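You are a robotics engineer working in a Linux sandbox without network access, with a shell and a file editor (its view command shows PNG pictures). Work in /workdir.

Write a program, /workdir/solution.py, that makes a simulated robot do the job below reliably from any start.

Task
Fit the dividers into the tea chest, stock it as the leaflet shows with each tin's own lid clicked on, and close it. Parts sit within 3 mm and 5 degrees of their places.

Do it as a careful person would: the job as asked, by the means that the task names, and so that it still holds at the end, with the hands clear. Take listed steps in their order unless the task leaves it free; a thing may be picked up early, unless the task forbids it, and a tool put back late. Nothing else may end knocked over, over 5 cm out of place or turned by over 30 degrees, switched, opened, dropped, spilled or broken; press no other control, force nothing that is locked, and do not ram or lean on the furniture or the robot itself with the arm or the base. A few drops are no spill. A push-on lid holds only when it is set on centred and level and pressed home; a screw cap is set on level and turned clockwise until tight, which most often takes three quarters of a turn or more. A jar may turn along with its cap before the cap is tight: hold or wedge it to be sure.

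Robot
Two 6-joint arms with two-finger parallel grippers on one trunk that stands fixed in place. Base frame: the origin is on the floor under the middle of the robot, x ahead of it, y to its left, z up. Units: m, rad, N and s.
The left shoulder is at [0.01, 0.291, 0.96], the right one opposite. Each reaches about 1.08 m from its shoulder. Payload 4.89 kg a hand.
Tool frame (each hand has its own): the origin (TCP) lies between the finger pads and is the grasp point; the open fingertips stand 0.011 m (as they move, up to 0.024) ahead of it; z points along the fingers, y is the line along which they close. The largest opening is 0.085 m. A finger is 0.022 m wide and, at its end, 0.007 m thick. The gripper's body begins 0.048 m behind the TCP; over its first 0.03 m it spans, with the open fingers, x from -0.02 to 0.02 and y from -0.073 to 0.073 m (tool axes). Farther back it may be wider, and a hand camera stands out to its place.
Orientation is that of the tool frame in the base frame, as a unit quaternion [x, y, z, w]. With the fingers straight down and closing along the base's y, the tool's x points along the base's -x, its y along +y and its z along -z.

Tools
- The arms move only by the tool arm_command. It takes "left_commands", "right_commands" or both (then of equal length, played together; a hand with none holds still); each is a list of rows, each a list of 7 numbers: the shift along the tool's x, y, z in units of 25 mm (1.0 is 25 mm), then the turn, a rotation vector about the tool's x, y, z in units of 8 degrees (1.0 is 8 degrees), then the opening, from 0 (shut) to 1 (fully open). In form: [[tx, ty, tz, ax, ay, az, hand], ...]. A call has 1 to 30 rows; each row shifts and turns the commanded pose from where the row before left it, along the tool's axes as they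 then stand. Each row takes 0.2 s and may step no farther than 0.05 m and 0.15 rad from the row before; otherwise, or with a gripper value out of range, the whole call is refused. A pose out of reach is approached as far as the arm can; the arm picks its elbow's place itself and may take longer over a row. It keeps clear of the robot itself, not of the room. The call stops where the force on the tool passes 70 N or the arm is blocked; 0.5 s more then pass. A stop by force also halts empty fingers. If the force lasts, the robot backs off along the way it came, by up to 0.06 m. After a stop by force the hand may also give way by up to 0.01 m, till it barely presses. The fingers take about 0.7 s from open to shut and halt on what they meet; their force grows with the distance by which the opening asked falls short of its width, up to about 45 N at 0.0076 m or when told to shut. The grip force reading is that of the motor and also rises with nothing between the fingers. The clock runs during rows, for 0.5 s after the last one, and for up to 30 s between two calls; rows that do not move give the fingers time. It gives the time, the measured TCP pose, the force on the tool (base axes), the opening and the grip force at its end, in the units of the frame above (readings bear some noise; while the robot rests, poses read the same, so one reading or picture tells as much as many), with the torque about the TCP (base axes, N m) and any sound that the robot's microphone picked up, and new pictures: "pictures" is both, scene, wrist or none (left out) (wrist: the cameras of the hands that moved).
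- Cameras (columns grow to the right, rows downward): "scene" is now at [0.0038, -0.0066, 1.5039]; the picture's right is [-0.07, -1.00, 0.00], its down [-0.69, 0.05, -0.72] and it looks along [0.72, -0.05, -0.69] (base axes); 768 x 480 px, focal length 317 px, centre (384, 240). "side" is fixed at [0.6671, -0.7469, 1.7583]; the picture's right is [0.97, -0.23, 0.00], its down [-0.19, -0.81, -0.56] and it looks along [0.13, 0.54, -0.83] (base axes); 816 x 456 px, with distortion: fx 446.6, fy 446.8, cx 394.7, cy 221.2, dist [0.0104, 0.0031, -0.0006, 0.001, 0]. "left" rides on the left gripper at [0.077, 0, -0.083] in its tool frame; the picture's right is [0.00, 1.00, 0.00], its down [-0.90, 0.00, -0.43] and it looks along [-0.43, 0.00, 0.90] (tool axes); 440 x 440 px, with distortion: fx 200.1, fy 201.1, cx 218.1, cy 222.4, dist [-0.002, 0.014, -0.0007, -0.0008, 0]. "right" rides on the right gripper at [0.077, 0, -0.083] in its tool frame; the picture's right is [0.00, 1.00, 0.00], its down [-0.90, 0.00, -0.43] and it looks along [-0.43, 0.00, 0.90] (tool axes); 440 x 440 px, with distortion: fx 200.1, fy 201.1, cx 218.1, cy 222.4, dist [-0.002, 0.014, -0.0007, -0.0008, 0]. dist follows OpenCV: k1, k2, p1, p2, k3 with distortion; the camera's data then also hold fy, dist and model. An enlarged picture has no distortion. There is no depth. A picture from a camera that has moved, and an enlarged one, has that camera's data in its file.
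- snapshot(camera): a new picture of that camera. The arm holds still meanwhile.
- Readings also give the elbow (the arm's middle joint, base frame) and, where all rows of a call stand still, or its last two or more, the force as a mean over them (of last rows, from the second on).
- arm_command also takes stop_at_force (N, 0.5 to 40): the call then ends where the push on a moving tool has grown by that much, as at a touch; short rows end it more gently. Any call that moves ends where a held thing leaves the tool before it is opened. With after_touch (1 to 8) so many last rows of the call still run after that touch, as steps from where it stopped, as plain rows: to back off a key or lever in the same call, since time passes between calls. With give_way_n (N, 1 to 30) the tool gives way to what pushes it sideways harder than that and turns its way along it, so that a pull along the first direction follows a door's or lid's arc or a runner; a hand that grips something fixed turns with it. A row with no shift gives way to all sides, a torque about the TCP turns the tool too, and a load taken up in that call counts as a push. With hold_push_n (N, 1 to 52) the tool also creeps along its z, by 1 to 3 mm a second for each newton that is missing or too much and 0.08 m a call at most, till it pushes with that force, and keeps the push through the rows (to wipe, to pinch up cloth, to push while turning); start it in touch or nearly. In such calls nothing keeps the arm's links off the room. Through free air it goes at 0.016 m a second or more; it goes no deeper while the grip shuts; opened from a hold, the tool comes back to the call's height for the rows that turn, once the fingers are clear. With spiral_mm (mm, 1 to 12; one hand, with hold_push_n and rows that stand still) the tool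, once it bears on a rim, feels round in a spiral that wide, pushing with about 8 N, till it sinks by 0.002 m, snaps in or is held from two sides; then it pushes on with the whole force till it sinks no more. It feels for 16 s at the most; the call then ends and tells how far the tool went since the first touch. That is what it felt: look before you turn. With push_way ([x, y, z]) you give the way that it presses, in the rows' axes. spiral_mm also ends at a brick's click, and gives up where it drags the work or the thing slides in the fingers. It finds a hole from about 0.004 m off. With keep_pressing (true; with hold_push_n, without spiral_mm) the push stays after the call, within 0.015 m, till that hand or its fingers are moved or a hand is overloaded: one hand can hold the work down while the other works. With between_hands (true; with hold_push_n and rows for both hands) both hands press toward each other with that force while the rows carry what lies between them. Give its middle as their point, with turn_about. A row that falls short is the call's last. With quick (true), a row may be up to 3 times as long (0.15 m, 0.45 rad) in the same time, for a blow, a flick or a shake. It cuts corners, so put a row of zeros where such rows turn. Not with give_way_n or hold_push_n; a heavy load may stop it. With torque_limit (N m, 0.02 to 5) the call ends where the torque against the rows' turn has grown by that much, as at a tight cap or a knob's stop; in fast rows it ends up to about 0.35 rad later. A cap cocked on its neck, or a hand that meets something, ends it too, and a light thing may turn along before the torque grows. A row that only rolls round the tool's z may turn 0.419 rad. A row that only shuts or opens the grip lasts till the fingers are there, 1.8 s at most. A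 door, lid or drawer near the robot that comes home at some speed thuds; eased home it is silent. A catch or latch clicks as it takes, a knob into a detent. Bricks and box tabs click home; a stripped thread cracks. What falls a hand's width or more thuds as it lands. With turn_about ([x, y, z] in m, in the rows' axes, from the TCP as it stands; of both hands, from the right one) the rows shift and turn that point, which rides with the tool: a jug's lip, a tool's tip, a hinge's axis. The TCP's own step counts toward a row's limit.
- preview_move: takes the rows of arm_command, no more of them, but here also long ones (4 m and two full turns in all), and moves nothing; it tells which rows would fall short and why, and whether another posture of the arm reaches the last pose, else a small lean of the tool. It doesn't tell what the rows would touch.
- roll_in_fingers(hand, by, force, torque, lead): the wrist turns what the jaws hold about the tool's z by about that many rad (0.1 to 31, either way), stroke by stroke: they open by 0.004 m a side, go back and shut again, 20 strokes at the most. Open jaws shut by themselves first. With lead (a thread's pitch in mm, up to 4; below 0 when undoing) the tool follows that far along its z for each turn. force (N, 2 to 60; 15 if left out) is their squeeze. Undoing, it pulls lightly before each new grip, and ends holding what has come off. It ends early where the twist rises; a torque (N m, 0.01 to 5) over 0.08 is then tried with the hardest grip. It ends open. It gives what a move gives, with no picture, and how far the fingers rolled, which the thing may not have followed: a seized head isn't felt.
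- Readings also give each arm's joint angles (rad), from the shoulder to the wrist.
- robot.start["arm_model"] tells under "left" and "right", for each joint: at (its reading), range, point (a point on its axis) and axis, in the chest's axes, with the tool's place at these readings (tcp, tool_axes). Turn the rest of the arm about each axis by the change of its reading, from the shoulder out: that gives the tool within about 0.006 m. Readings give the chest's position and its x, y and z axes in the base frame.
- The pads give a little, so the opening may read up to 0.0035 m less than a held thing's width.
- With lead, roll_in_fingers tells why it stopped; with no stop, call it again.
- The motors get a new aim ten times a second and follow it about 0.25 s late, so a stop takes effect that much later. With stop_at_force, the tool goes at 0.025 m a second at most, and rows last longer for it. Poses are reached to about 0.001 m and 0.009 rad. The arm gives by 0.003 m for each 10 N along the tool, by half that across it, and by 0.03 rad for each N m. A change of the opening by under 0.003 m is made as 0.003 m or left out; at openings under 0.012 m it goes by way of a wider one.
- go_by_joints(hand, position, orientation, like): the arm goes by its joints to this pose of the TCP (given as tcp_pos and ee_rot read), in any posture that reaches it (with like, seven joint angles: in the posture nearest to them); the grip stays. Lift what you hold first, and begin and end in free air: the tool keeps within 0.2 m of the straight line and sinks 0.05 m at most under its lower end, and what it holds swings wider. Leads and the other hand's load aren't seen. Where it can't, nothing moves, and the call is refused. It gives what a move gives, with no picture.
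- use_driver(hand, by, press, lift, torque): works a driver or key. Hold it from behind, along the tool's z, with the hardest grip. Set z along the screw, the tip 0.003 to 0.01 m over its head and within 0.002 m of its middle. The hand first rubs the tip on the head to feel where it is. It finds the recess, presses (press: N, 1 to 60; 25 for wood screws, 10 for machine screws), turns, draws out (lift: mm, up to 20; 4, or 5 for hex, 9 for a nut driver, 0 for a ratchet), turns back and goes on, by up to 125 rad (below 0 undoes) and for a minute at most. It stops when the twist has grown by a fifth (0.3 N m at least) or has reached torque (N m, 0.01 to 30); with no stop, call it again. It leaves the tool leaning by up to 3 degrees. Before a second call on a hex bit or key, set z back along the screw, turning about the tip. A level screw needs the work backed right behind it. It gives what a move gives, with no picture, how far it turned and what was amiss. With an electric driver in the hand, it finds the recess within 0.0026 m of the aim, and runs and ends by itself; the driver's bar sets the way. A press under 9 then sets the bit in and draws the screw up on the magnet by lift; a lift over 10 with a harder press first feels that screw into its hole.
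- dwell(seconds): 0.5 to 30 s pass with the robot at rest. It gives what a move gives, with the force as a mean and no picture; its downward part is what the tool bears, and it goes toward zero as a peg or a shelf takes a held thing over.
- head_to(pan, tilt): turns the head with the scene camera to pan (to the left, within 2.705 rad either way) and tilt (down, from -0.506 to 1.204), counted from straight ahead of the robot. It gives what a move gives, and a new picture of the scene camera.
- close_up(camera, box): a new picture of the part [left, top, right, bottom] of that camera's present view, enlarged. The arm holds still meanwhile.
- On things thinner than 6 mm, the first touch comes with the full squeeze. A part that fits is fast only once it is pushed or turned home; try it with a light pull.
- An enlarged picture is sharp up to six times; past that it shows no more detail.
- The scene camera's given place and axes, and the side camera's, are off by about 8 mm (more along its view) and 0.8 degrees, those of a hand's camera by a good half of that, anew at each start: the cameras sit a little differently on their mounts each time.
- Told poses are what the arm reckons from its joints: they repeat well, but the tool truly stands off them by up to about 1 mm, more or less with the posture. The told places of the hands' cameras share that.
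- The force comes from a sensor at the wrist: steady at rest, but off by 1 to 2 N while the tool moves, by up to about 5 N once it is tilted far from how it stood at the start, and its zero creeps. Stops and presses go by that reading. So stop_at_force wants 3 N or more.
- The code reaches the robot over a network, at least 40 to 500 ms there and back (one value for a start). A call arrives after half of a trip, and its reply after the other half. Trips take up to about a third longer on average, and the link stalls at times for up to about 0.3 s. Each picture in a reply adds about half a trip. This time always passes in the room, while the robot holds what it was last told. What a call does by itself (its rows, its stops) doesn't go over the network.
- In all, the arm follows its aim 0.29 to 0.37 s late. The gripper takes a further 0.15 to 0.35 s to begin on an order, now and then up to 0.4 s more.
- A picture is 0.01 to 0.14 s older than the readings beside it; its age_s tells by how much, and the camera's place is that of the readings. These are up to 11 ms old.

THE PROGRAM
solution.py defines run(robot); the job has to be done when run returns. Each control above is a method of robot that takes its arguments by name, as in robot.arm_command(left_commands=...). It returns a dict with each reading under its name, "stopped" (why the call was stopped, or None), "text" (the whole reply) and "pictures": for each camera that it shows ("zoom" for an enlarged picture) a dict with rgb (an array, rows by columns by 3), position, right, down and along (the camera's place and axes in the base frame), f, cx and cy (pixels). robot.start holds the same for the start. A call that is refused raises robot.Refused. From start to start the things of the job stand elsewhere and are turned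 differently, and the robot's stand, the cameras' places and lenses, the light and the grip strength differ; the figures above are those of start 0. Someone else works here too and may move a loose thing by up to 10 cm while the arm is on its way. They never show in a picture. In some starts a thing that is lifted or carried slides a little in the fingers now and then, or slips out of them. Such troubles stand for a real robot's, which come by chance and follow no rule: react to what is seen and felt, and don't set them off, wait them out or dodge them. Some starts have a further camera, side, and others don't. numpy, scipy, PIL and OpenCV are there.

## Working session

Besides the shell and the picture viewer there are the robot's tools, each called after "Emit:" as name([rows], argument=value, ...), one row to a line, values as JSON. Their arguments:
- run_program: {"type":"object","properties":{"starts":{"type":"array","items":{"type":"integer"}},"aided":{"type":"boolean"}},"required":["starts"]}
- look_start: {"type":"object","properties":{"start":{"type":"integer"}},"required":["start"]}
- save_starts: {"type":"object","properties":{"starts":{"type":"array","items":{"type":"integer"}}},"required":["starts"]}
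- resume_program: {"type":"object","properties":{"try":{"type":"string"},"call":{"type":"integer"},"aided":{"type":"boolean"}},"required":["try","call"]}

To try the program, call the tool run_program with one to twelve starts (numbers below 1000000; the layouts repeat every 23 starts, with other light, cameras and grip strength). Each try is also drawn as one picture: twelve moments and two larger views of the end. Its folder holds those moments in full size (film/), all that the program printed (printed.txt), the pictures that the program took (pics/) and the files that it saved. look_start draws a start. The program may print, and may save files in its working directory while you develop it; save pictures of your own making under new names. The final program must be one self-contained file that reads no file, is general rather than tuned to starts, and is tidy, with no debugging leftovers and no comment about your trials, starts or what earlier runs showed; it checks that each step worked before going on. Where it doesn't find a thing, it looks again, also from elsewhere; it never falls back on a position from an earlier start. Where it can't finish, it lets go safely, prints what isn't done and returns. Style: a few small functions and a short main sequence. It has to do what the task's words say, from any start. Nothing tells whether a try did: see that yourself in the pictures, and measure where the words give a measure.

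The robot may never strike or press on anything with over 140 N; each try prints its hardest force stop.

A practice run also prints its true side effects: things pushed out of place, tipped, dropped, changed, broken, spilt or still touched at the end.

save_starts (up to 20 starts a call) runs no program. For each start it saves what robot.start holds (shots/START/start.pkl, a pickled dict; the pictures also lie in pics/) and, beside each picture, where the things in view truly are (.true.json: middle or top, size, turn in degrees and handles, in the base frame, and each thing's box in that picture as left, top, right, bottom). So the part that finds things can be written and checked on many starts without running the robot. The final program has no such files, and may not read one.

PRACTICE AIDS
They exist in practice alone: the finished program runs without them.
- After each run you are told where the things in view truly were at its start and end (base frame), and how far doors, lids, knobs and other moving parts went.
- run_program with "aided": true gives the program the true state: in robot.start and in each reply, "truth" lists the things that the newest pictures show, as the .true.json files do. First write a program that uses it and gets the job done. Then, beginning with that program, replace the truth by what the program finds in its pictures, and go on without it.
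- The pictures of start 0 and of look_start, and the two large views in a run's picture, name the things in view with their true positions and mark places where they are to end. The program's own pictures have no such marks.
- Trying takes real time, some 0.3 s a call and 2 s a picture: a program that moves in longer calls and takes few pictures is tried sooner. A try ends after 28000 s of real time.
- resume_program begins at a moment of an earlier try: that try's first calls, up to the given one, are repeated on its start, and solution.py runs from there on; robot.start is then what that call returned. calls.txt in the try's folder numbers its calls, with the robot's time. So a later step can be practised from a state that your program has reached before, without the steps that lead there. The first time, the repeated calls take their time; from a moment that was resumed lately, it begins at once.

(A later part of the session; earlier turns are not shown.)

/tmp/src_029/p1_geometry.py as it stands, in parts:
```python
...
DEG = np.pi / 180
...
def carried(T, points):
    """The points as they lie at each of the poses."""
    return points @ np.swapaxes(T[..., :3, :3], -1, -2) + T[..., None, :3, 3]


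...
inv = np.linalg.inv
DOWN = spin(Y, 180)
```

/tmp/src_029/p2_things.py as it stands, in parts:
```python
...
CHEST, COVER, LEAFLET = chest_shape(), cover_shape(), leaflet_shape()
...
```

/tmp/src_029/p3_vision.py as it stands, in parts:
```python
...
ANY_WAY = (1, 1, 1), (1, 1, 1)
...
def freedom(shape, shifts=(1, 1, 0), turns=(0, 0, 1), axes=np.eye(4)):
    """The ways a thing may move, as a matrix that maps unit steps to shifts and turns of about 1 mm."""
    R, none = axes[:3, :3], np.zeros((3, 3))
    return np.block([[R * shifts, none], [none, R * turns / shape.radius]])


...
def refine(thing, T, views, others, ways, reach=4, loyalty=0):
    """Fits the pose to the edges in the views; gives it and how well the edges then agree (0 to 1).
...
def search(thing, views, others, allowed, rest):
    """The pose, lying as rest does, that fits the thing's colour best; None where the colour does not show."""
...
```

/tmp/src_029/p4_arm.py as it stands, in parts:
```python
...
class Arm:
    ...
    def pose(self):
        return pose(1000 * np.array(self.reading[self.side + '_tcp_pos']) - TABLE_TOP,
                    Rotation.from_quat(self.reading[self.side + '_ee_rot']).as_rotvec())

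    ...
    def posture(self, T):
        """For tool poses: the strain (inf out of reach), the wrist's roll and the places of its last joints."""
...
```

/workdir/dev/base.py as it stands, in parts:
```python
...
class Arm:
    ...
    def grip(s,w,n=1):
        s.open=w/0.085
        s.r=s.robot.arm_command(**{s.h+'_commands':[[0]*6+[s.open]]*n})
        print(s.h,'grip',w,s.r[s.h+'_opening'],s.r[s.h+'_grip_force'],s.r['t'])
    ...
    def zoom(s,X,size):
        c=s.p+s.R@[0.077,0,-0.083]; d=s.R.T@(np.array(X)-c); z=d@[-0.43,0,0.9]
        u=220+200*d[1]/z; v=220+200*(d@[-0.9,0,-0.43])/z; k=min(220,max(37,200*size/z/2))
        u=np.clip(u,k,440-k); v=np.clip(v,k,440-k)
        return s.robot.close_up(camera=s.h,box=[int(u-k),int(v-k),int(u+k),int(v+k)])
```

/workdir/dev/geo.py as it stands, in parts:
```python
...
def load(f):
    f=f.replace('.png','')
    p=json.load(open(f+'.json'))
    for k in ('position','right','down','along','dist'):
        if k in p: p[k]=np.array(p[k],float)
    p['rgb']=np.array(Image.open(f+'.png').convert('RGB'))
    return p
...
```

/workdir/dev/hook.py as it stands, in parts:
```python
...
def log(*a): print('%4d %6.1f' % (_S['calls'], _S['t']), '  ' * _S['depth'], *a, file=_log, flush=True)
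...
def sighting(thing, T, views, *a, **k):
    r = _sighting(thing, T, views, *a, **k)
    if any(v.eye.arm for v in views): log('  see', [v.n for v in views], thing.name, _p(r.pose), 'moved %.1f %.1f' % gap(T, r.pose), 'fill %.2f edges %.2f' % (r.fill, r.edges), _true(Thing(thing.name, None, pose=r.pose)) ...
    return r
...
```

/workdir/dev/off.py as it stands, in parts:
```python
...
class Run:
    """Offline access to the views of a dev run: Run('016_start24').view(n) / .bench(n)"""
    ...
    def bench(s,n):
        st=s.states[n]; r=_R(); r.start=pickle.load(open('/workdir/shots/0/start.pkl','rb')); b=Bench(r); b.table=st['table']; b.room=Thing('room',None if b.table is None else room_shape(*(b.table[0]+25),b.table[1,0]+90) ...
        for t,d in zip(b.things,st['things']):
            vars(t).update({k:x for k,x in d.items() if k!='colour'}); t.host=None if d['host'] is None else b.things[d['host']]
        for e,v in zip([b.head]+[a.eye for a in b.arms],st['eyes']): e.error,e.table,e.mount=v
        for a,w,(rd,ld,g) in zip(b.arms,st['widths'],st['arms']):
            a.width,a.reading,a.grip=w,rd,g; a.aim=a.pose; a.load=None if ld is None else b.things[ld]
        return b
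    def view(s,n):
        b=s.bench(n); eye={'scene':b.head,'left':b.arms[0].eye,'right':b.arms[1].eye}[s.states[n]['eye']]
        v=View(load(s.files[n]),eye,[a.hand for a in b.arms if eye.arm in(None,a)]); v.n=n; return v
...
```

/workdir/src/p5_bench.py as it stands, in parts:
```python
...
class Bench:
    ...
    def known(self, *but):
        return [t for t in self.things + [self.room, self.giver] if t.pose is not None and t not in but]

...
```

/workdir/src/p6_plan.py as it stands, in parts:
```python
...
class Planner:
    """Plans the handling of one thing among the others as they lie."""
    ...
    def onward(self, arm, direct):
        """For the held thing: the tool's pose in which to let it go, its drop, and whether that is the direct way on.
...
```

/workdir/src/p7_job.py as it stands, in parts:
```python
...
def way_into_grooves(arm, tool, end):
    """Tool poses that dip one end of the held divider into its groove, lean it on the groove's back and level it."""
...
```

```bash
cd /workdir; python3 - <<'E'
import glob,re
for d in sorted(glob.glob('/workdir/runs/02[789]_*')+glob.glob('/workdir/runs/03[24]_*')):
    L=open(d+'/log.txt').read().split('\n')
    for i,l in enumerate(L):
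        if (m:=re.search(r'see \[(\d+)\] (long divider.*?) \[',l)) and 'grip change' in L[i+1] and 'final True' in L[i+2] and re.search('hover ->',L[i+3]):
            nxt='\n'.join(L[i+4:i+9]); feels=re.findall(r'feel -> short (\S+)',nxt)
            ok='onward' not in nxt and len(feels)>=2
            tool=re.search(r'tool (\[.*?\])',L[i+2])[1]
            f0=re.search(r'F (\[.*?\]) twist (\S+)',L[i+3]); f1=re.search(r'short (\S+) err (\[.*?\]) (\S+) F (\[.*?\]) twist (\S+)',nxt)
            print(d[-12:], 'OK ' if ok else '!! ', tool, re.search(r'change (.*)',L[i+1])[1], '|', f0[1], '|', f1 and (f1[1],f1[4],f1[5]), 'STOP' if 'STOP' in L[i+4] else '')
E
sed -n 165,196p src/p2_things.py; grep -n "def feel" -A28 src/p4_arm.py
```

```text
027_start105 !!  [801.6 41.5 51.1 yaw 86.5 tilt 0.0] [-0.4  0.5 -0.2] turn -0.0 slid 0.8 | [-0.1, 0.2, -0.6] | ('4.1', '[0.3, -1.2, 1.1]', '0.07') STOP
027_start105 OK  [802.2 46.5 53.9 yaw 86.4 tilt 0.0] [ 0.1  0.5 -0.1] turn 0.0 slid 0.6 | [0.2, -0.6, 0.2] | ('1.0', '[0.2, -0.9, -1.2]', '-0.13') 
027_start126 OK  [744.0 71.7 51.7 yaw -151.5 tilt 0.2] [ 0.  -0.2 -0.1] turn -0.2 slid 0.4 | [1.0, 1.2, -0.5] | ('0.8', '[0.3, 1.7, 0.2]', '-0.13') 
027_start131 OK  [873.1 216.8 52.0 yaw 82.0 tilt 0.0] [-0.5 -0.1 -0.1] turn 0.0 slid 0.6 | [-0.6, -0.3, 0.7] | ('0.5', '[0.5, -0.6, 1.2]', '-0.06') 
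/027_start90 OK  [832.5 78.5 51.9 yaw -98.4 tilt 0.0] [-0.1 -0.3  0.2] turn -0.0 slid 0.3 | [0.0, 0.3, 0.1] | ('0.7', '[0.6, -0.2, 0.5]', '0.03') 
028_start100 !!  [824.8 111.8 52.1 yaw -92.4 tilt 0.1] [-0.1  0.4 -0. ] turn -0.1 slid 0.5 | [0.2, -0.8, 0.0] | ('4.6', '[0.2, -1.6, 6.0]', '0.20') 
028_start100 OK  [824.7 107.3 51.2 yaw -92.4 tilt 0.0] [ 0.  -0.1 -0.3] turn -0.0 slid 0.4 | [-0.9, -0.2, 0.1] | ('0.7', '[-0.1, 0.1, -0.7]', '-0.01') 
028_start113 OK  [833.0 77.1 51.4 yaw -97.8 tilt 0.1] [0.5 0.4 0.1] turn -0.1 slid 0.7 | [-0.8, 0.4, -0.2] | ('0.8', '[-0.1, 0.3, 0.4]', '-0.04') 
/028_start89 OK  [791.5 80.2 51.4 yaw 89.3 tilt 0.1] [-0.2  0.5 -0.6] turn -0.1 slid 0.9 | [-0.2, 0.4, -0.4] | ('1.1', '[-0.5, 0.3, -0.4]', '0.07') 
/028_start91 OK  [818.5 73.1 51.3 yaw 1.8 tilt 0.0] [ 0.  -0.3  0.3] turn 0.0 slid 0.4 | [0.4, 0.8, 0.0] | ('1.0', '[0.2, 0.3, 0.6]', '0.06') 
/028_start92 OK  [788.0 67.5 52.5 yaw -10.5 tilt 0.1] [-1.  -0.2 -0.1] turn 0.1 slid 1.1 | [0.0, 0.0, 0.7] | ('0.4', '[-0.3, 0.1, 1.2]', '-0.03') 
/028_start93 OK  [873.6 135.7 52.7 yaw 77.2 tilt 0.0] [-0.4  0.5  0.3] turn 0.0 slid 0.7 | [-0.4, -0.3, -0.6] | ('0.7', '[-0.5, 0.2, -0.2]', '-0.02') 
/028_start94 OK  [736.1 56.4 52.3 yaw -41.6 tilt 0.0] [ 0.2  0.4 -0.1] turn -0.0 slid 0.4 | [-0.4, 0.3, -1.7] | ('0.8', '[0.5, -0.3, -1.4]', '0.09') 
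/028_start95 OK  [737.2 172.4 61.4 yaw 82.1 tilt 39.8] [-1.2  0.6  0.5] turn -0.2 slid 1.7 | [-0.1, -0.3, 1.5] | ('1.0', '[-1.0, 0.3, 1.8]', '0.17') 
/028_start96 OK  [854.1 30.2 55.5 yaw -98.0 tilt 10.3] [-0.1  0.3  0.7] turn 0.3 slid 1.1 | [0.3, -0.3, -0.3] | ('1.2', '[0.2, -0.6, 0.0]', '0.06') 
/028_start97 !!  [804.5 195.4 52.4 yaw 88.2 tilt 0.2] [ 0.   0.4 -0.2] turn -0.2 slid 0.7 | [-0.9, 0.5, -0.9] | ('5.5', '[-0.4, -0.5, 0.3]', '0.24') STOP
/028_start97 OK  [804.3 199.3 51.6 yaw 88.3 tilt 0.0] [-0.1  0.3 -0.3] turn -0.0 slid 0.5 | [-0.6, -0.3, 0.1] | ('1.1', '[-1.0, 0.6, 0.0]', '0.02') 
/028_start98 OK  [836.1 113.7 51.7 yaw -32.3 tilt 0.1] [ 0.4  0.  -0.2] turn -0.1 slid 0.5 | [-0.3, -0.1, -0.6] | ('0.4', '[-0.2, 0.5, 0.4]', '-0.06') 
/028_start99 OK  [723.3 160.1 51.8 yaw 9.9 tilt 0.2] [ 0.2  0.1 -0.2] turn 0.2 slid 0.5 | [0.2, 1.2, 0.1] | ('1.1', '[-0.4, 1.0, 0.6]', '-0.03') 
029_start124 OK  [886.7 79.3 52.4 yaw -91.3 tilt 0.1] [-0.  -0.4  0.2] turn -0.1 slid 0.5 | [-1.3, 0.5, -0.1] | ('0.8', '[-0.3, 0.8, 0.1]', '-0.10') 
029_start125 OK  [851.4 99.8 52.1 yaw 75.7 tilt 0.1] [ 0.   0.2 -0. ] turn -0.1 slid 0.3 | [-0.2, 0.2, -0.5] | ('0.5', '[-0.5, 0.2, -0.5]', '0.04') 
029_start127 OK  [742.5 104.1 52.5 yaw 1.2 tilt 0.2] [ 0.8  0.6 -0.3] turn -0.2 slid 1.3 | [0.4, 0.6, 0.2] | ('0.6', '[0.0, 0.6, -0.4]', '0.00') 
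029_start128 OK  [799.9 41.1 52.2 yaw 87.2 tilt 0.0] [-0.3 -0.2 -0.2] turn -0.0 slid 0.5 | [0.0, 0.7, 0.4] | ('1.3', '[0.4, 0.0, 0.5]', '0.00') 
029_start129 OK  [857.6 149.9 52.8 yaw 94.6 tilt 0.1] [ 0.2 -0.7 -0.1] turn -0.1 slid 0.8 | [-1.3, -0.2, -0.3] | ('1.2', '[-0.1, -0.3, -0.3]', '-0.03') 
029_start130 OK  [830.7 101.4 52.8 yaw 39.2 tilt 0.1] [-0.1  0.1 -0.2] turn 0.1 slid 0.3 | [-0.4, 0.4, -0.5] | ('0.4', '[-0.2, 0.3, -0.4]', '0.02') 
029_start132 OK  [817.9 162.9 51.7 yaw -93.1 tilt 0.1] [-0.   0.6  0.2] turn -0.1 slid 0.8 | [0.2, -0.1, -0.6] | ('0.8', '[0.3, 0.3, 0.1]', '-0.05') 
029_start133 OK  [836.2 99.8 51.9 yaw -85.9 tilt 0.0] [0.2 0.3 0.1] turn -0.0 slid 0.5 | [-0.7, -0.3, -0.5] | ('0.2', '[-0.4, -0.2, -0.7]', '0.03') 
029_start134 OK  [846.3 70.0 52.3 yaw 18.2 tilt 0.0] [-0.1  0.2  0.1] turn -0.0 slid 0.2 | [-0.3, 0.8, -0.3] | ('1.2', '[0.1, 0.6, 0.1]', '0.03') 
029_start135 !!  [807.3 146.9 50.5 yaw 89.3 tilt 0.2] [-0.6 -0.2 -0.4] turn 0.2 slid 1.0 | [0.5, 0.7, -0.2] | ('1.0', '[0.6, 1.5, 0.5]', '0.00') 
029_start135 !!  [806.9 149.9 50.5 yaw 89.3 tilt 3.8] [ 0.8 -0.3  0.1] turn -4.0 slid 5.9 | [-0.1, 0.1, -0.8] | ('10.7', '[0.2, 0.2, 0.1]', '0.10') STOP
029_start135 OK  [807.1 150.3 51.0 yaw 89.3 tilt 3.9] [0.2 0.2 0.5] turn -0.1 slid 0.7 | [0.1, 0.9, -0.3] | ('1.2', '[0.2, 3.2, 0.9]', '0.17') 
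029_start135 !!  [806.8 149.5 50.9 yaw 89.4 tilt 3.9] [ 0.5 -0.3  0. ] turn -0.0 slid 0.6 | [0.1, -0.2, -0.4] | ('1.3', '[-0.1, -0.1, 0.1]', '0.06') 
029_start135 !!  [806.8 151.5 50.9 yaw 89.4 tilt 3.9] [ 0.1  0.  -0. ] turn 0.0 slid 0.1 | [0.0, 0.1, -0.6] | ('0.5', '[-0.2, 0.1, 0.1]', '0.03') 
029_start135 OK  [806.7 152.8 50.8 yaw 89.4 tilt 3.8] [ 0.3 -0.1 -0.1] turn 0.1 slid 0.5 | [0.3, 0.4, -0.5] | ('1.0', '[0.0, 0.5, -0.2]', '0.07') 
029_start135 OK  [809.2 151.4 50.5 yaw -90.9 tilt 0.0] [ 1.  -0.9  0.4] turn -0.0 slid 1.4 | [0.7, 0.0, 0.3] | ('1.1', '[0.6, 0.6, 0.9]', '-0.08') 
029_start149 OK  [744.0 71.9 51.6 yaw -151.9 tilt 0.0] [ 0.3 -0.   0. ] turn -0.0 slid 0.3 | [-0.9, 0.3, 0.7] | ('0.6', '[0.3, -0.2, 1.4]', '-0.05') 
029_start154 OK  [873.8 217.0 51.5 yaw 81.9 tilt 0.0] [0.3 0.1 0.1] turn 0.0 slid 0.4 | [-0.3, 0.1, -0.7] | ('0.7', '[0.6, -0.5, -0.5]', '-0.00') 
032_start114 OK  [818.1 71.8 51.6 yaw 1.1 tilt 0.2] [-0.7 -0.1 -0.2] turn 0.2 slid 1.0 | [-0.2, 0.3, -0.5] | ('0.8', '[0.0, 0.6, 0.0]', '-0.02') 
032_start115 OK  [788.1 68.5 52.9 yaw -10.0 tilt 0.0] [-0.2  0.2 -0. ] turn 0.0 slid 0.3 | [0.0, 0.0, -0.5] | ('1.0', '[0.1, 0.3, -0.4]', '0.01') 
032_start116 OK  [872.5 133.7 52.1 yaw 77.4 tilt 0.1] [-0.5 -0.3  0.3] turn 0.1 slid 0.7 | [0.1, 0.2, -0.3] | ('0.5', '[-0.7, 0.2, -0.4]', '0.02') 
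032_start117 OK  [734.8 56.8 51.7 yaw -41.8 tilt 0.0] [-0.7 -0.5 -0.4] turn 0.0 slid 1.0 | [0.0, -0.1, -0.4] | ('0.7', '[0.2, -0.5, -0.3]', '0.07') 
032_start118 OK  [740.7 221.6 51.6 yaw 81.8 tilt 0.2] [-0.7 -0.2 -0.5] turn 0.2 slid 1.1 | [0.1, 0.4, 1.2] | ('1.0', '[-0.6, 0.6, 0.5]', '0.04') 
032_start119 OK  [852.8 26.5 51.5 yaw 82.5 tilt 0.0] [-0.1 -0.2  0.1] turn 0.0 slid 0.2 | [-0.5, 0.7, 0.2] | ('1.4', '[-0.6, 0.6, 0.1]', '0.06') 
032_start120 OK  [803.1 201.5 58.5 yaw -90.9 tilt 19.7] [ 0.   0.4 -0.4] turn -0.3 slid 0.9 | [0.2, 0.4, 0.1] | ('1.3', '[0.8, 0.5, 0.8]', '0.07') 
032_start121 OK  [835.7 113.2 52.4 yaw -32.8 tilt 0.0] [-0.8 -0.5 -0.3] turn 0.0 slid 1.0 | [0.1, 0.0, -0.5] | ('0.3', '[-0.2, -0.2, -0.1]', '0.02') 
032_start122 OK  [722.8 160.2 52.0 yaw 10.0 tilt 0.1] [-0.4  0.5  0. ] turn 0.1 slid 0.8 | [0.0, 0.0, -0.4] | ('1.0', '[-0.2, -0.5, 0.0]', '-0.02') 
032_start123 OK  [848.9 14.0 52.5 yaw -92.6 tilt 0.0] [-0.4 -0.2  0.2] turn 0.0 slid 0.5 | [-0.9, 0.3, -1.0] | ('1.1', '[-0.2, 0.9, -0.3]', '-0.14') 
032_start136 !!  [833.8 76.9 51.7 yaw -97.4 tilt 0.0] [0.3 0.2 0.1] turn -0.0 slid 0.4 | [-0.3, 0.4, 0.0] | ('3.8', '[0.0, 0.5, 0.7]', '0.08') STOP
032_start136 OK  [833.4 73.5 52.2 yaw -97.4 tilt 0.0] [0.2 0.4 0.2] turn -0.0 slid 0.6 | [-0.3, 0.5, -0.3] | ('0.8', '[-0.4, -0.3, 0.4]', '0.02') 
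032_start137 OK  [819.4 72.1 50.6 yaw 2.0 tilt 0.1] [-0.9  0.4 -0. ] turn 0.1 slid 1.0 | [0.2, 0.4, 0.0] | ('0.4', '[0.2, 0.4, 0.1]', '0.00') 
034_start151 OK  [802.2 43.8 52.6 yaw 86.5 tilt 0.0] [-0.1  0.   0.1] turn 0.0 slid 0.2 | [-0.7, 0.2, -0.3] | ('0.9', '[-0.5, 0.1, -0.1]', '-0.02') 

def divider_shape(span, slots, slot_z, by_top, by_edges):
    """A slotted plate, held across its faces from the top, or across its long edges where it lies flat."""
    on_slot = grid(slots, [-2], slot_z + np.array([-4, 0, 4]))
    plate = Part((span, 44, 4), turn=90 * DEG * X, bevel=3)
    mouths = Lines(grid(np.add.outer(slots, (-4.3, 4.3)).ravel(), spread(-1.2, 1.2, 0.5), [22 * np.sign(slot_z)]), Y)
    ends = Lines(grid((-span / 2, span / 2), spread(-1.5, 1.5, 0.25), [22]), Y)
    return Shape([plate], 8, outline=[plate, mouths, ends], rests=(0, 90), flips=[spin(X, 180)],
                 marks=(on_slot, on_slot + 9 * X, -Y),
                 jaws=[Jaws(4, (-55, 55), (-22, 22), by_top),
                       Jaws(44, (0, span / 2 - 3), (-2, 2), by_edges, spin(X, [90, -90]), range(-30, 1, 10))])


def rack_shape(members):
    """The rack with the dividers that stand in it."""
    plates = [Part(2 * part.half, at, turn=90 * DEG * X, bevel=3) for part, at in members]
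    return Shape([RACK_BASE] + plates, 10, plates or None, plates or None, twins=[0])


def room_shape(near, right, far):
    """What stands around a table with these edges: the cabinet at its right and the wall behind it."""
    parts = [Part((600, 200, 200), (far - 240, right - 190, 100)), Part((60, 1700, 600), (far + 40, 50, 300))]
    beside = Part((700, 300, 1), (far - 150, right - 160, 0))
    return Shape(parts, 200, shows={'wood': [Part((30, 1700, 40), (near - 20, 50, -20))], 'white': [parts[1], beside]})


BOX, RACK_BASE, SLANT = Part((250, 134, 74)), Part((90, 142, 20), 10 * Z), pose(136 * Z) @ spin(X, 60)
CHEST, COVER, LEAFLET = chest_shape(), cover_shape(), leaflet_shape()
LONG = divider_shape(234, [-58, 0, 58], 13, [-29, 0, 29], [40, 75, 100])
SHORT = divider_shape(118, [0], -13, [-29, 29], [29, 44])
TIN_BODY = Part((46, 46, 55.8), cylinder=True)
TIN = Shape([TIN_BODY], 6, outline=[TIN_BODY, Part((44, 44, 0.01), 27.9 * Z, cylinder=True)],
201:    def feel(self, goal, force, via=()):
202-        """Goes slowly toward the goal till it touches something; gives how far short it ended."""
203-        stops = [self.aim, *via, goal]
204-        stopped = self.follow([sweep(A, B, spacing=3) for A, B in zip(stops, stops[1:])], 3, stop_at_force=force)
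205-        if stopped and 'as much as was asked' not in stopped:
206-            raise Trouble(stopped)
207-        return gap(self.pose, goal)[0]
208-
209-    def bear_down(self, force, motion=None):
210-        """Pushes straight down with the force, then makes the motion under it."""
211-        rows = self.still(8)
212-        if motion is not None:
213-            path = sweep(self.aim, motion @ self.aim, spacing=0.5)
214-            stations = np.linspace(0, len(path) - 1, 11 if len(path) < 40 else 22).astype(int)
215-            rows += self.rows(path[stations[1:]]) + self.still(1)
216-        self.send(rows, hold_push_n=force, push_way=(-self.aim[2, :3]).tolist())
217-
218-    def set_width(self, width):
219-        self.width = float(np.clip(width, 0, FULL_OPENING))
220-        self.send(self.still(4))
221-
222-    def release(self, width):
223-        self.load = None
224-        self.set_width(width)
225-
226-    def outline(self):
227-        """Points on the hand and on what it holds, in the tool frame."""
228-        points = hand_points(max(self.opening, self.width, 0))
229-        if self.load:
```

```bash
cd /workdir; cat > dev/t_end.py <<'E'
exec(open('/workdir/dev/off.py').read())
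import re
ds=sorted(glob.glob('/workdir/runs/02[789]_*')+glob.glob('/workdir/runs/03[24]_*'))[int(sys.argv[1])::2]
for d in ds:
    L=open(d+'/log.txt').read().split('\n'); r=None
    for i,l in enumerate(L):
        if (m:=re.search(r'see \[(\d+)\] (long divider.*?) \[',l)) and 'grip change' in L[i+1] and 'final True' in L[i+2] and re.search('hover ->',L[i+3]):
            nxt='\n'.join(L[i+4:i+9]); feels=re.findall(r'feel -> short (\S+)',nxt)
            ok='onward' not in nxt and len(feels)>=2
            r=r or Run(d.split('/')[-1]); n=int(m[1]); b=r.bench(n); v=r.view(n); arm=v.eye.arm
            t=[x for x in b.things if x.name==m[2]][0]; others=b.known(t)
            T0,_=refine(t,t.pose,[v],others,freedom(t.shape,(1,.15,1),(0,1,0),arm.pose),7,6)
            s0=sighting(t,T0,[v],others,freedom(t.shape,(1,1,1),(0,1,0),arm.pose),3,6)
            s1=sighting(t,s0.pose,[v],others,freedom(t.shape,(0,1,0),(0,0,1),arm.pose),0)
            A=inv(arm.pose); ends=np.array([[117,0,-15],[-117,0,-15]]); e0,e1=carried(A@s0.pose,ends),carried(A@s1.pose,ends)
            o=np.argsort(-e0[:,0]); de=(e1-e0)[o,1]
            vc=r.view(n-1); C,_=refine(b.chest,b.chest.pose,[vc],b.known(b.chest),freedom(CHEST,*ANY_WAY),0)
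            g=np.array([[117,0,37],[-117,0,37]]); g0,g1=carried(A@b.chest.pose,g),carried(A@C,g); dg=(g1-g0)[np.argsort(-g0[:,0]),1]
            f1=re.search(r'err (\[.*?\]) (\S+)',nxt)
            print(d[-8:], 'OK' if ok else '!!', arm.side[0], 'yaw %4.0f'%(np.arctan2(*(arm.pose@DOWN)[1::-1,0])/DEG), 'div +x %+.2f -x %+.2f'%tuple(de), '| chest +x %+.2f -x %+.2f'%tuple(dg), '| net %+.2f %+.2f'%tuple(de-dg), f1[1], f1[2], flush=True)
E
(python3 dev/t_end.py 0 > /tmp/e0.txt & python3 dev/t_end.py 1 > /tmp/e1.txt; wait); sort -s -k1,1 /tmp/e0.txt /tmp/e1.txt; sed -n 120,200p src/p4_arm.py; sed -n 128,150p src/p2_things.py
```

```text
_start89 OK l yaw   89 div +x +0.11 -x -0.27 | chest +x +0.81 -x +0.78 | net -0.70 -1.05 [-0.4 -0.7 -0.7] 0.17
_start90 OK l yaw  -98 div +x +0.31 -x -1.20 | chest +x +0.25 -x +0.70 | net +0.06 -1.90 [-0.2 -0.1 -0.7] 0.30
_start91 OK l yaw    2 div +x -0.47 -x +1.60 | chest +x +0.09 -x +0.10 | net -0.56 +1.50 [ 0.1  0.6 -0.8] 0.19
_start92 OK l yaw  -10 div +x +0.25 -x -1.00 | chest +x +0.02 -x +0.07 | net +0.23 -1.07 [-0.3  0.3  0.1] 0.34
_start93 OK l yaw   77 div +x +0.32 -x -1.02 | chest +x +0.46 -x +0.88 | net -0.14 -1.89 [ 0.3 -0.2  0.6] 0.40
_start94 OK l yaw  -42 div +x -0.01 -x -0.70 | chest +x +0.00 -x +0.03 | net -0.01 -0.73 [-0.1 -0.6 -0.5] 0.11
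_start95 OK r yaw   84 div +x -0.32 -x +1.40 | chest +x -0.43 -x -0.13 | net +0.11 +1.53 [-0.  -0.6 -0.7] 0.30
_start96 OK l yaw  -98 div +x +0.28 -x -0.75 | chest +x +0.77 -x +0.88 | net -0.49 -1.63 [0.5 1.1 0.1] 0.38
_start97 !! l yaw   88 div +x +0.49 -x -2.23 | chest +x -0.05 -x -0.07 | net +0.54 -2.16 [0.2 0.4 5.5] 0.68
_start97 OK l yaw   88 div +x +0.54 -x -1.94 | chest +x -0.07 -x -0.15 | net +0.60 -1.79 [-0.3 -0.2 -1. ] 0.22
_start98 OK l yaw  -32 div +x -0.14 -x +0.55 | chest +x -0.07 -x -0.11 | net -0.08 +0.67 [0.1 0.1 0.4] 0.58
_start99 OK l yaw   10 div +x +0.27 -x -0.53 | chest +x -0.11 -x +0.11 | net +0.38 -0.64 [-0.5  0.  -0.9] 0.21
start100 !! l yaw  -92 div +x -0.09 -x +0.35 | chest +x +0.10 -x +0.29 | net -0.19 +0.06 [ 0.1 -0.9  4.5] 0.65
start100 OK l yaw  -92 div +x -0.06 -x +0.21 | chest +x +0.58 -x +0.65 | net -0.64 -0.44 [ 0.   0.1 -0.7] 0.13
start105 !! l yaw   86 div +x +0.20 -x -1.10 | chest +x -0.09 -x -0.15 | net +0.29 -0.94 [1.  1.4 3.7] 0.46
start105 OK l yaw   86 div +x +0.20 -x -0.95 | chest +x -0.08 -x -0.20 | net +0.28 -0.75 [-0.2  0.6 -0.8] 0.29
start113 OK l yaw  -97 div +x -0.24 -x +1.04 | chest +x +0.11 -x +0.21 | net -0.35 +0.84 [ 0.2  0.  -0.7] 0.27
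start114 OK l yaw    1 div +x +0.09 -x -0.24 | chest +x +0.42 -x +0.78 | net -0.33 -1.02 [ 0.8 -0.1 -0.1] 0.06
start115 OK l yaw  -10 div +x -0.13 -x +0.55 | chest +x -0.21 -x -0.23 | net +0.07 +0.78 [ 0.7 -0.4  0.6] 0.25
start116 OK l yaw   78 div +x +0.21 -x -0.67 | chest +x -0.09 -x -0.04 | net +0.30 -0.63 [ 0.5 -0.2  0.2] 0.36
start117 OK l yaw  -42 div +x +0.34 -x -1.03 | chest +x +0.04 -x +0.06 | net +0.30 -1.09 [ 0.4 -0.1 -0.6] 0.12
start118 OK l yaw   82 div +x +0.32 -x -1.13 | chest +x -0.10 -x -0.08 | net +0.42 -1.05 [0.8 0.6 0.3] 0.23
start119 OK l yaw   82 div +x -0.21 -x +0.84 | chest +x +0.52 -x -0.18 | net -0.73 +1.02 [ 0.7  0.5 -1.1] 0.09
start120 OK l yaw  -91 div +x -0.27 -x +0.35 | chest +x -0.45 -x -0.51 | net +0.18 +0.86 [ 0.  -1.2 -0.6] 0.38
start121 OK l yaw  -33 div +x +0.34 -x -0.88 | chest +x -0.12 -x -0.20 | net +0.46 -0.68 [-0.1  0.1 -0.2] 0.12
start122 OK l yaw   10 div +x +0.06 -x -0.20 | chest +x -0.07 -x +0.01 | net +0.13 -0.21 [-0.6 -0.3  0.7] 0.17
start123 OK l yaw  -93 div +x +0.31 -x -1.10 | chest +x +0.92 -x +1.15 | net -0.60 -2.24 [ 0.4 -0.9  0.4] 0.25
start124 OK l yaw  -91 div +x +0.18 -x -0.95 | chest +x +0.35 -x +0.78 | net -0.18 -1.74 [ 0.5  0.4 -0.4] 0.32
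start125 OK l yaw   76 div +x +0.25 -x -0.96 | chest +x -0.85 -x -0.93 | net +1.10 -0.02 [-0.  -0.4 -0.3] 0.28
start126 OK l yaw -152 div +x -0.28 -x +1.16 | chest +x -0.24 -x -0.24 | net -0.04 +1.39 [-0.5 -0.5  0.4] 0.34
start127 OK l yaw    1 div +x -0.12 -x +0.33 | chest +x -0.04 -x -0.11 | net -0.07 +0.44 [ 0.1  0.5 -0.3] 0.39
start128 OK l yaw   87 div +x -0.51 -x +2.28 | chest +x -0.67 -x -0.85 | net +0.16 +3.13 [-0.5 -0.3 -1.2] 0.52
start129 OK l yaw   94 div +x -0.81 -x +2.68 | chest +x +0.26 -x -0.32 | net -1.07 +3.00 [ 0.6 -0.4  1. ] 0.09
start130 OK l yaw   39 div +x -0.23 -x +0.77 | chest +x +0.64 -x +1.02 | net -0.87 -0.26 [-0.1 -0.4  0.2] 0.06
start131 OK l yaw   82 div +x +0.11 -x -0.38 | chest +x -0.38 -x -0.35 | net +0.49 -0.03 [-0.3 -0.3 -0.3] 0.28
start132 OK l yaw  -93 div +x -0.28 -x +0.73 | chest +x +0.07 -x -0.04 | net -0.35 +0.77 [-0.2 -0.6 -0.5] 0.23
start133 OK l yaw  -86 div +x +0.39 -x -1.22 | chest +x +0.33 -x +0.27 | net +0.07 -1.50 [-0.1  0.1  0.2] 0.35
start134 OK l yaw   18 div +x -0.16 -x +0.59 | chest +x +0.16 -x +0.22 | net -0.33 +0.37 [ 1.  -0.7  0. ] 0.47
start135 !! l yaw   89 div +x -0.12 -x +0.44 | chest +x -1.02 -x -0.99 | net +0.90 +1.43 [ 0.   0.5 -0.9] 0.21
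start135 !! l yaw   89 div +x +0.01 -x -0.03 | chest +x -0.82 -x -0.98 | net +0.83 +0.96 [ 0.1  2.3 10.5] 1.46
start135 OK l yaw   89 div +x -0.02 -x +0.14 | chest +x -0.65 -x -0.74 | net +0.63 +0.88 [0.6 0.8 0.6] 0.24
start135 !! l yaw   89 div +x -0.22 -x +0.65 | chest +x -0.85 -x -1.08 | net +0.63 +1.74 [-0.6  1.1 -0. ] 0.30
start135 !! l yaw   89 div +x -0.13 -x +0.56 | chest +x -0.66 -x -0.91 | net +0.52 +1.46 [-0.4  0.  -0.2] 0.35
start135 OK l yaw   89 div +x -0.18 -x +0.65 | chest +x -0.76 -x -0.93 | net +0.58 +1.58 [-0.7 -0.2  0.6] 0.26
start135 OK l yaw  -91 div +x -0.25 -x +0.98 | chest +x +0.94 -x +0.98 | net -1.19 -0.00 [-0.1  1.   0.5] 0.11
start136 !! l yaw  -97 div +x -0.43 -x +1.99 | chest +x -0.75 -x -0.67 | net +0.32 +2.65 [-0.  -1.2  3.6] 0.67
start136 OK l yaw  -97 div +x -0.46 -x +2.10 | chest +x -0.91 -x -0.91 | net +0.45 +3.01 [-0.5  0.5 -0.5] 0.24
start137 OK l yaw    2 div +x -0.55 -x +2.82 | chest +x -0.05 -x +0.26 | net -0.49 +2.57 [ 0.4 -0.1 -0.1] 0.13
start149 OK l yaw -152 div +x -0.01 -x +0.06 | chest +x -1.19 -x -1.52 | net +1.18 +1.57 [-0.2 -0.6 -0. ] 0.25
start151 OK l yaw   87 div +x +0.37 -x -1.48 | chest +x -0.09 -x -0.11 | net +0.46 -1.37 [-0.5  0.2 -0.7] 0.18
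start154 OK l yaw   82 div +x +0.27 -x -0.90 | chest +x -0.15 -x -0.27 | net +0.43 -0.63 [-0.5 -0.3 -0.3] 0.28
        wrist = (T[..., :3, 3] - self.base) * self.mirror - 242 * z
        pan = np.arctan2(wrist[..., 1], wrist[..., 0]) - np.arcsin(134 / np.maximum(length(wrist[..., :2]), 135))
        aside = np.stack([-np.sin(pan), np.cos(pan), 0 * pan], -1)
        back = unit(np.cross(aside, z))
        forearm = wrist + 100 * back - 134 * aside
        roll = np.arctan2((np.cross(back, x) * z).sum(-1), (back * x).sum(-1))
        reach = length(forearm)
        able = (reach < 812) & (reach > 230) & (abs(roll) < 2.9) & (abs((aside * z).sum(-1)) < 0.95)
        strain = (np.maximum(reach - 785, 0) / 20) ** 2 + 3 * np.maximum(abs(roll) - 2.5, 0)
        joints = np.stack([wrist, wrist + 100 * back, forearm, 0.87 * forearm], -2)
        return np.where(able, strain, np.inf), roll, joints * self.mirror + self.base

    def lack(self, ground, T, points):
        """How far tool poses have to rise till these points of the tool and the wrist are clear."""
        balls = self.posture(T)[2][..., None, :] + JOINT_BALL
        return np.maximum(ground.lack(carried(T, points)), ground.lack(balls).max(-1))

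    def route(self, start, goal, ground, points):
        """The cheapest way up, across and down, as legs of poses; None where there is none, unless it leads home."""
        inward = unit((self.base - (start + goal)[:3, 3] / 2) * (1, 1, 0))
        best, least = None, np.inf
        for bend, turns in grid((0, 60, 150), (0, 1, -1)):
            line = sweep(start, goal, turns, bend * inward)
            if abs(np.diff(self.posture(line)[1])).max() > 1:
                continue
            z, lack, steps = line[:, 2, 3], self.lack(ground, line, points) + CLEARANCE, np.arange(len(line))
            for ramp in (1, 4):
                heights = (np.where(lack > 0, z + lack, -np.inf) - ramp * abs(steps - steps[:, None])).max(1)
                path = raised(line, np.maximum(heights - z, 0))
                strain = np.minimum(self.posture(path)[0], 99 if goal is self.home else np.inf)
                cost = 3 * max(lack.max(), 0) + bend + len(path) + 10 * ramp + 10 * strain.max() + strain.sum() / 10
                if cost < least:
                    best, least = [sweep(start, path[0]), path, sweep(path[-1], goal)], cost
        return best

    def send(self, rows, **options):
        """Plays the rows, counts the clicks heard and checks that the load is still held; gives why it stopped."""
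        self.reading = self.robot.arm_command(**{self.side + '_commands': rows}, **options)
        distance, angle = gap(self.pose, self.aim)
        if self.reading['stopped'] or 'hold_push_n' in options or distance > 1.6 or angle > 0.8:
            self.aim = self.pose
        self.snaps += any('heard' in line and 'snap' in line for line in self.reading['text'].splitlines())
        if self.load:
            self.load.pose = self.pose @ self.grip
            if 'left the tool' in (self.reading['stopped'] or '') or self.opening < max(self.jaws.width - 6, 2):
                slipped, self.load = self.load, None
                raise Trouble(f'the {slipped.name} slipped out')
        return self.reading['stopped']

    def still(self, count):
        return [[0.0] * 6 + [float(self.width / FULL_OPENING)]] * count

    def rows(self, poses):
        """The rows that lead from the aim through the poses."""
        poses = np.array([self.aim, *poses])
        shifts, turns = (inv(poses[:-1]) @ poses[1:])[:, :3, 3] / 25, turn_between(poses[:-1], poses[1:]) / (8 * DEG)
        return np.column_stack([shifts, turns, np.full(len(turns), self.width / FULL_OPENING)]).tolist()

    def follow(self, legs, step, **options):
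        """Moves along the legs, pausing at their ends; gives the reason where it was stopped."""
        stations = []
        for leg in legs:
            moved = length(np.diff(leg[:, :3, 3], axis=0)).max() / step
            turned = length(turn_between(leg[:-1], leg[1:])).max() / 0.12
            if (len(leg) - 1) * max(moved, turned) > 0.002:
                stride = max(1, int(1 / max(moved, turned)))
                stations += list(leg[stride:-1:stride]) + [leg[-1]] * 2
        for first in range(0, len(stations), 29):
            some = stations[first:first + 29]
            rows, self.aim = self.rows(some), some[-1]
            if stopped := self.send(rows + self.still(1), **options):
                return stopped
        return None

    def go(self, goal):
        self.follow_through([sweep(self.aim, goal)])

    def follow_through(self, legs):
        if stopped := self.follow(legs, 25 if self.load else 40):
            raise Trouble(stopped)


def chest_shape():
    """The open chest, with its label on the -y side."""
    walls = [Part((250, 11, 74), s * 61.5 * Y) for s in (1, -1)] + [Part((11, 112, 74), s * 119.5 * X) for s in (1, -1)]
    label, on_label = Part((84, 4, 28), (0, -67, 2)), grid([-34, -28, 28, 34], [-67.5], [-6, -3, 7, 10])
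    return Shape([Part((250, 134, 8), -33 * Z)] + walls, 15, [BOX], [BOX, Part((228, 112, 66), 4 * Z)],
                 lambda p: np.where((abs(p[:, :2]) < (114, 56)).all(1), 'stock', ''),
                 {'yellow': [label], 'tan': [label]}, flips=[spin(Z, 180)],
                 marks=(on_label, on_label + np.outer(np.sign(on_label[:, 0]), 20 * X), -Y))


def cover_shape():
    """The chest's lid: a frame with two windows, a knob on top and two cleats below."""
    slab, knob = Part((250, 134, 10), -8 * Z), Part((24, 24, 12), 11 * Z, cylinder=True)
    frame = [Part((250, 19, 10), (0, y, -8)) for y in (-57.5, 57.5)]
    frame += [Part((20, 96, 10), (x, 0, -8)) for x in (-115, 0, 115)]
    cleats = [Part((8, 110, 4), (x, 0, -15)) for x in (-109, 109)]
    windows = [Part((93, 96.4, 0.01), (x, 0, -3)) for x in (-59.5, 59.5)]
    return Shape([slab, knob] + cleats, 12, frame + [knob], [slab, knob] + windows,
                 lambda p: np.where(p[:, 2] > 0, 'yellow', ''), {'white': [slab], 'yellow': [knob]},
                 jaws=[Jaws(24, (0, 0), (5, 17), [0], spin(Z, range(0, 180, 15)))])
```

```bash
cd /workdir; ls runs/033_start151 runs/033_start151/pics | head -30; grep -n "stop_at_force" runs/033_start151/calls.txt | cut -c1-260 | head -50; sed -n 1,3p runs/033_start151/calls.txt | cut -c1-300; wc -l runs/033_start151/calls.txt
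```

```text
runs/033_start151:
calls.txt
film
film.png
pics
printed.txt
solution.py

runs/033_start151/pics:
000_left.json
000_left.png
000_right.json
000_right.png
000_scene.json
000_scene.png
000_side.json
000_side.png
004_scene.json
004_scene.png
005_zoom.json
005_zoom.png
006_zoom.json
006_zoom.png
007_zoom.json
007_zoom.png
011_zoom.json
011_zoom.png
013_zoom.json
013_zoom.png
016_zoom.json
1 3.3 s arm_command
2 5.9 s arm_command
3 7.1 s head_to
299 runs/033_start151/calls.txt
```

```bash
cd /workdir; cat runs/033_start151/printed.txt; sed -n 48,135p runs/033_start151/calls.txt | awk '{printf "%s:%s(%.1f)%s  ", $1,substr($4,1,3),$2-p, ($5?" "$5" "$6" "$7:""); p=$2} END{print ""}'; python3 - <<'E'
import glob,json,re,numpy as np
fs=sorted(glob.glob('/workdir/runs/033_start151/pics/*zoom.json'),key=lambda f:int(f.split('/')[-1].split('_')[0]))
for f in fs[16:50]:
    j=json.load(open(f)); print(f.split('/')[-1], np.round(np.array(j['position'])*1000,1), np.round(j['along'],3), round(j['f']))
E
```

```text
Stopped: the long divider could not be fitted. Not in place: tea chest lid, long divider, short divider 1, short divider 2, short divider 3, white tea bag carton, orange tea bag carton, teal tea bag carton, purple tea bag carton, red tea tin, yellow tea tin, green tea tin, blue tea tin, red tin lid, yellow tin lid, green tin lid, blue tin lid.
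48:arm(123.4)  49:clo(0.1)  50:clo(0.4)  51:arm(10.7)  52:arm(4.0)  53:clo(0.1)  54:arm(1.9)  55:arm(3.7)  56:arm(2.0)  57:arm(5.0)  58:clo(0.1)  59:clo(0.3)  60:arm(1.5)  61:arm(3.9)  62:arm(1.4)  63:arm(5.8)  64:clo(0.1)  65:arm(1.5)  66:arm(2.3)  67:arm(2.0)  68:arm(1.3)  69:arm(2.4)  70:arm(1.4)  71:clo(0.1)  72:arm(2.0)  73:arm(4.0)  74:arm(2.1)  75:arm(6.0)  76:clo(0.1)  77:clo(0.3)  78:arm(1.4)  79:arm(3.8)  80:arm(1.4)  81:arm(5.6)  82:clo(0.1)  83:arm(1.6)  84:arm(2.5)  85:arm(1.9)  86:arm(1.4)  87:arm(2.3)  88:arm(1.4)  89:clo(0.1)  90:arm(2.1)  91:arm(3.9)  92:arm(2.2)  93:arm(6.0)  94:clo(0.1)  95:clo(0.3)  96:arm(1.5)  97:arm(4.8)  98:arm(1.4)  99:arm(5.6)  100:clo(0.1)  101:arm(1.6)  102:arm(2.3)  103:arm(1.9)  104:arm(1.6)  105:arm(2.5)  106:arm(1.4)  107:clo(0.1)  108:arm(2.0)  109:arm(4.0)  110:arm(1.9)  111:arm(5.8)  112:clo(0.1)  113:clo(0.3)  114:arm(1.5)  115:arm(4.0)  116:arm(1.3)  117:arm(5.6)  118:clo(0.1)  119:arm(1.6)  120:arm(2.3)  121:arm(2.0)  122:arm(1.3)  123:arm(2.5)  124:arm(1.4)  125:clo(0.1)  126:arm(2.1)  127:arm(3.9)  128:arm(2.0)  129:arm(1.5)  130:arm(2.0)  131:arm(1.5)  132:arm(3.4)  133:clo(0.1)  134:arm(10.2)  135:clo(0.1)  
045_zoom.json [  11.4    3.8 1516.2] [ 0.814  0.032 -0.581] 500
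046_zoom.json [  11.4    3.8 1516.2] [ 0.814  0.032 -0.581] 500
049_zoom.json [ 671.8 -382.5 1085.9] [ 0.433  0.029 -0.901] 264
052_zoom.json [ 675.5 -138.7 1086.7] [ 0.393  0.178 -0.902] 268
056_zoom.json [ 945.2  148.3 1004.1] [-0.235 -0.597 -0.767] 357
058_zoom.json [ 900.1   66.1 1023.3] [-0.07  -0.316 -0.946] 338
060_zoom.json [ 859.4  -20.7 1006.5] [ 0.005  0.147 -0.989] 390
063_zoom.json [  11.4    3.7 1516.2] [ 0.814  0.032 -0.58 ] 1803
064_zoom.json [  11.4    3.8 1516.2] [ 0.814  0.032 -0.581] 500
068_zoom.json [755.4 304.8 911.5] [ 0.032  0.432 -0.901] 259
074_zoom.json [794.3 -34.  955.1] [ 0.029  0.433 -0.901] 252
075_zoom.json [794.3 -33.9 955. ] [ 0.029  0.433 -0.901] 222
082_zoom.json [715.4 497.4 881.6] [ 0.429  0.004 -0.903] 222
090_zoom.json [714.2 497.6 905.4] [ 0.431  0.006 -0.902] 247
096_zoom.json [796.2 -34.  953.3] [ 0.032  0.43  -0.902] 249
097_zoom.json [796.1 -34.1 953.3] [ 0.032  0.43  -0.902] 221
103_zoom.json [713.6 498.  885.7] [ 0.437  0.009 -0.9  ] 222
111_zoom.json [716.3 497.8 906.3] [ 0.424  0.002 -0.906] 247
117_zoom.json [798.7 -29.  954.5] [ 0.028  0.428 -0.903] 251
118_zoom.json [798.7 -29.  954.5] [ 0.028  0.428 -0.903] 221
124_zoom.json [739.  498.  879.8] [ 0.433 -0.003 -0.902] 221
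132_zoom.json [739.9 497.6 905.5] [ 0.431  0.004 -0.902] 248
138_zoom.json [796.8 -25.6 954.1] [ 0.032  0.432 -0.901] 249
139_zoom.json [796.8 -25.6 954. ] [ 0.032  0.432 -0.901] 221
145_zoom.json [739.5 498.8 880.3] [ 0.43   0.    -0.903] 222
152_zoom.json [739.1 498.7 905.2] [ 0.433  0.    -0.901] 248
161_zoom.json [  11.4    3.8 1516.2] [ 0.814  0.032 -0.58 ] 500
164_zoom.json [ 756.   621.4 1084.9] [ 0.464 -0.326 -0.824] 269
166_zoom.json [ 768.5  481.6 1116.1] [ 0.431  0.036 -0.902] 276
168_zoom.json [ 780.6  341.2 1086. ] [ 0.4    0.401 -0.824] 287
173_zoom.json [969.6 515.9 862. ] [-0.43   0.016 -0.902] 357
181_zoom.json [ 646.2 -323.4  979.6] [ 0.672 -0.433 -0.601] 345
184_zoom.json [ 785.5 -446.  1017.2] [ 0.132  0.724 -0.677] 228
193_zoom.json [796.8 -21.8 956.6] [ 0.027  0.429 -0.903] 232
```

View /workdir/runs/033_start151/film.png

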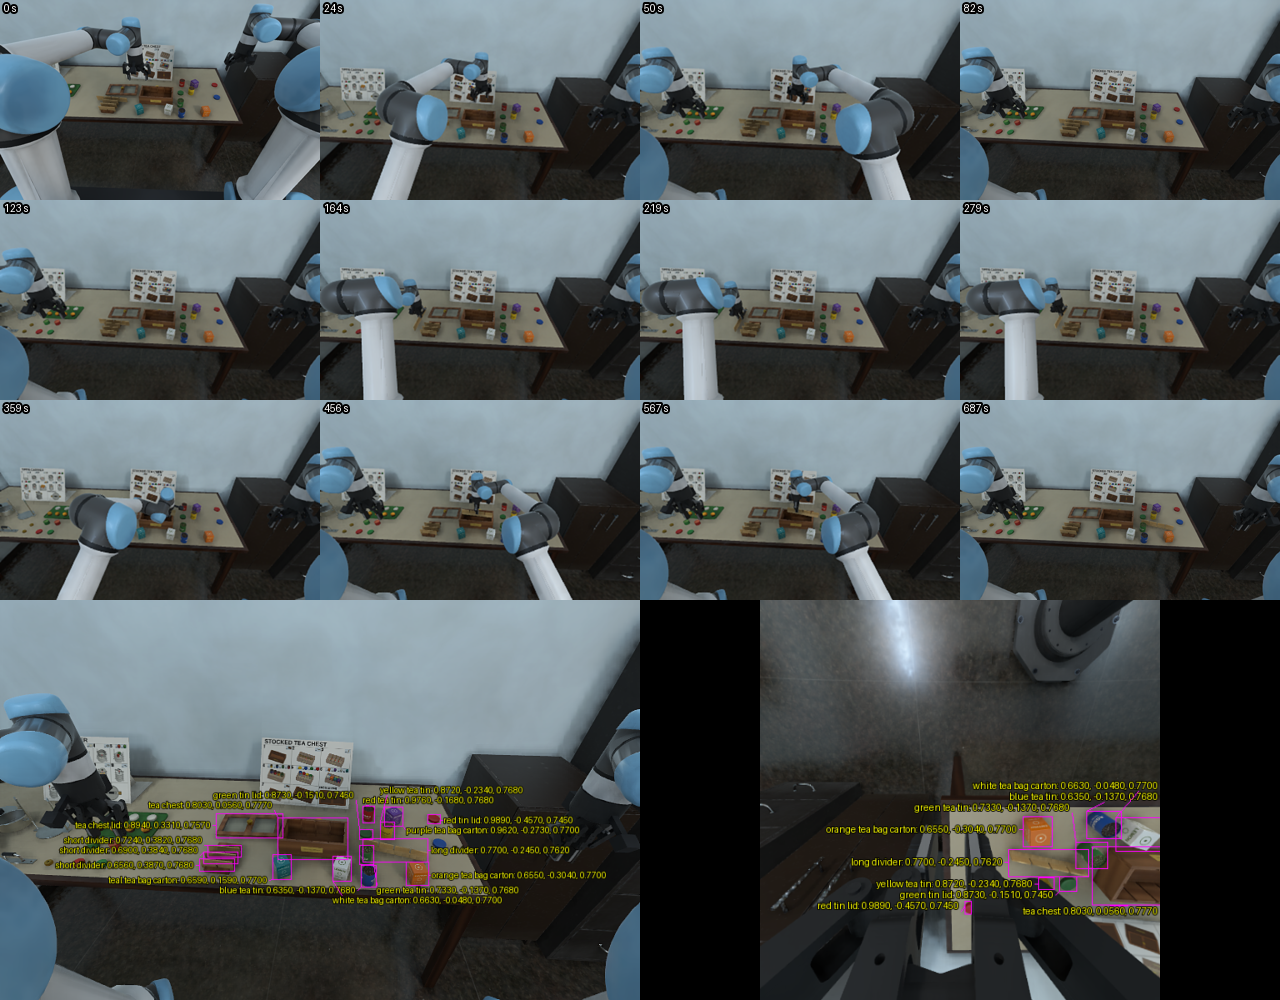

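```bash
cd /workdir; python3 - <<'E'
s=open('dev/t_end.py').read()
s=s.replace("import re\n","import re\nexec(open('/workdir/src/p7_job.py').read())\n")
s=s.replace("            f1=re","""            arm.grip=inv(arm.pose)@s0.pose; t.pose=s0.pose; tool,_,_=Planner(b,t).onward(arm,True)
            end=min((1,-1),key=lambda e:arm.posture(way_into_grooves(arm,tool,e))[0].max()); side=end*np.sign(arm.grip[0,0]); k=0 if side>0 else 1
            f1=re""")
s=s.replace("f1[1], f1[2], flush","'DIP %s div %+.2f net %+.2f'%('+x' if side>0 else '-x',de[k],(de-dg)[k]), 'grip x %.0f'%arm.grip[0,3], flush")
open('dev/t_end.py','w').write(s)
E
(python3 dev/t_end.py 0 > /tmp/e0.txt & python3 dev/t_end.py 1 > /tmp/e1.txt; wait); cat /tmp/e0.txt /tmp/e1.txt | awk '{print $19,$0}' | sort -s -k1,1 | cut -d' ' -f2- | sed 's/| chest.*| net/net/'
```

```text
Traceback (most recent call last):
  File "/workdir/dev/t_end.py", line 20, in <module>
    arm.grip=inv(arm.pose)@s0.pose; t.pose=s0.pose; tool,_,_=Planner(b,t).onward(arm,True)
                                                             ~~~~~~~~~~~~~~~~~~~^^^^^^^^^^
  File "<string>", line 1501, in onward
  File "<string>", line 1412, in placings
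  File "<string>", line 1341, in release_width
AttributeError: 'NoneType' object has no attribute 'width'
Traceback (most recent call last):
  File "/workdir/dev/t_end.py", line 20, in <module>
    arm.grip=inv(arm.pose)@s0.pose; t.pose=s0.pose; tool,_,_=Planner(b,t).onward(arm,True)
                                                             ~~~~~~~~~~~~~~~~~~~^^^^^^^^^^
  File "<string>", line 1501, in onward
  File "<string>", line 1412, in placings
  File "<string>", line 1341, in release_width
AttributeError: 'NoneType' object has no attribute 'width'
```

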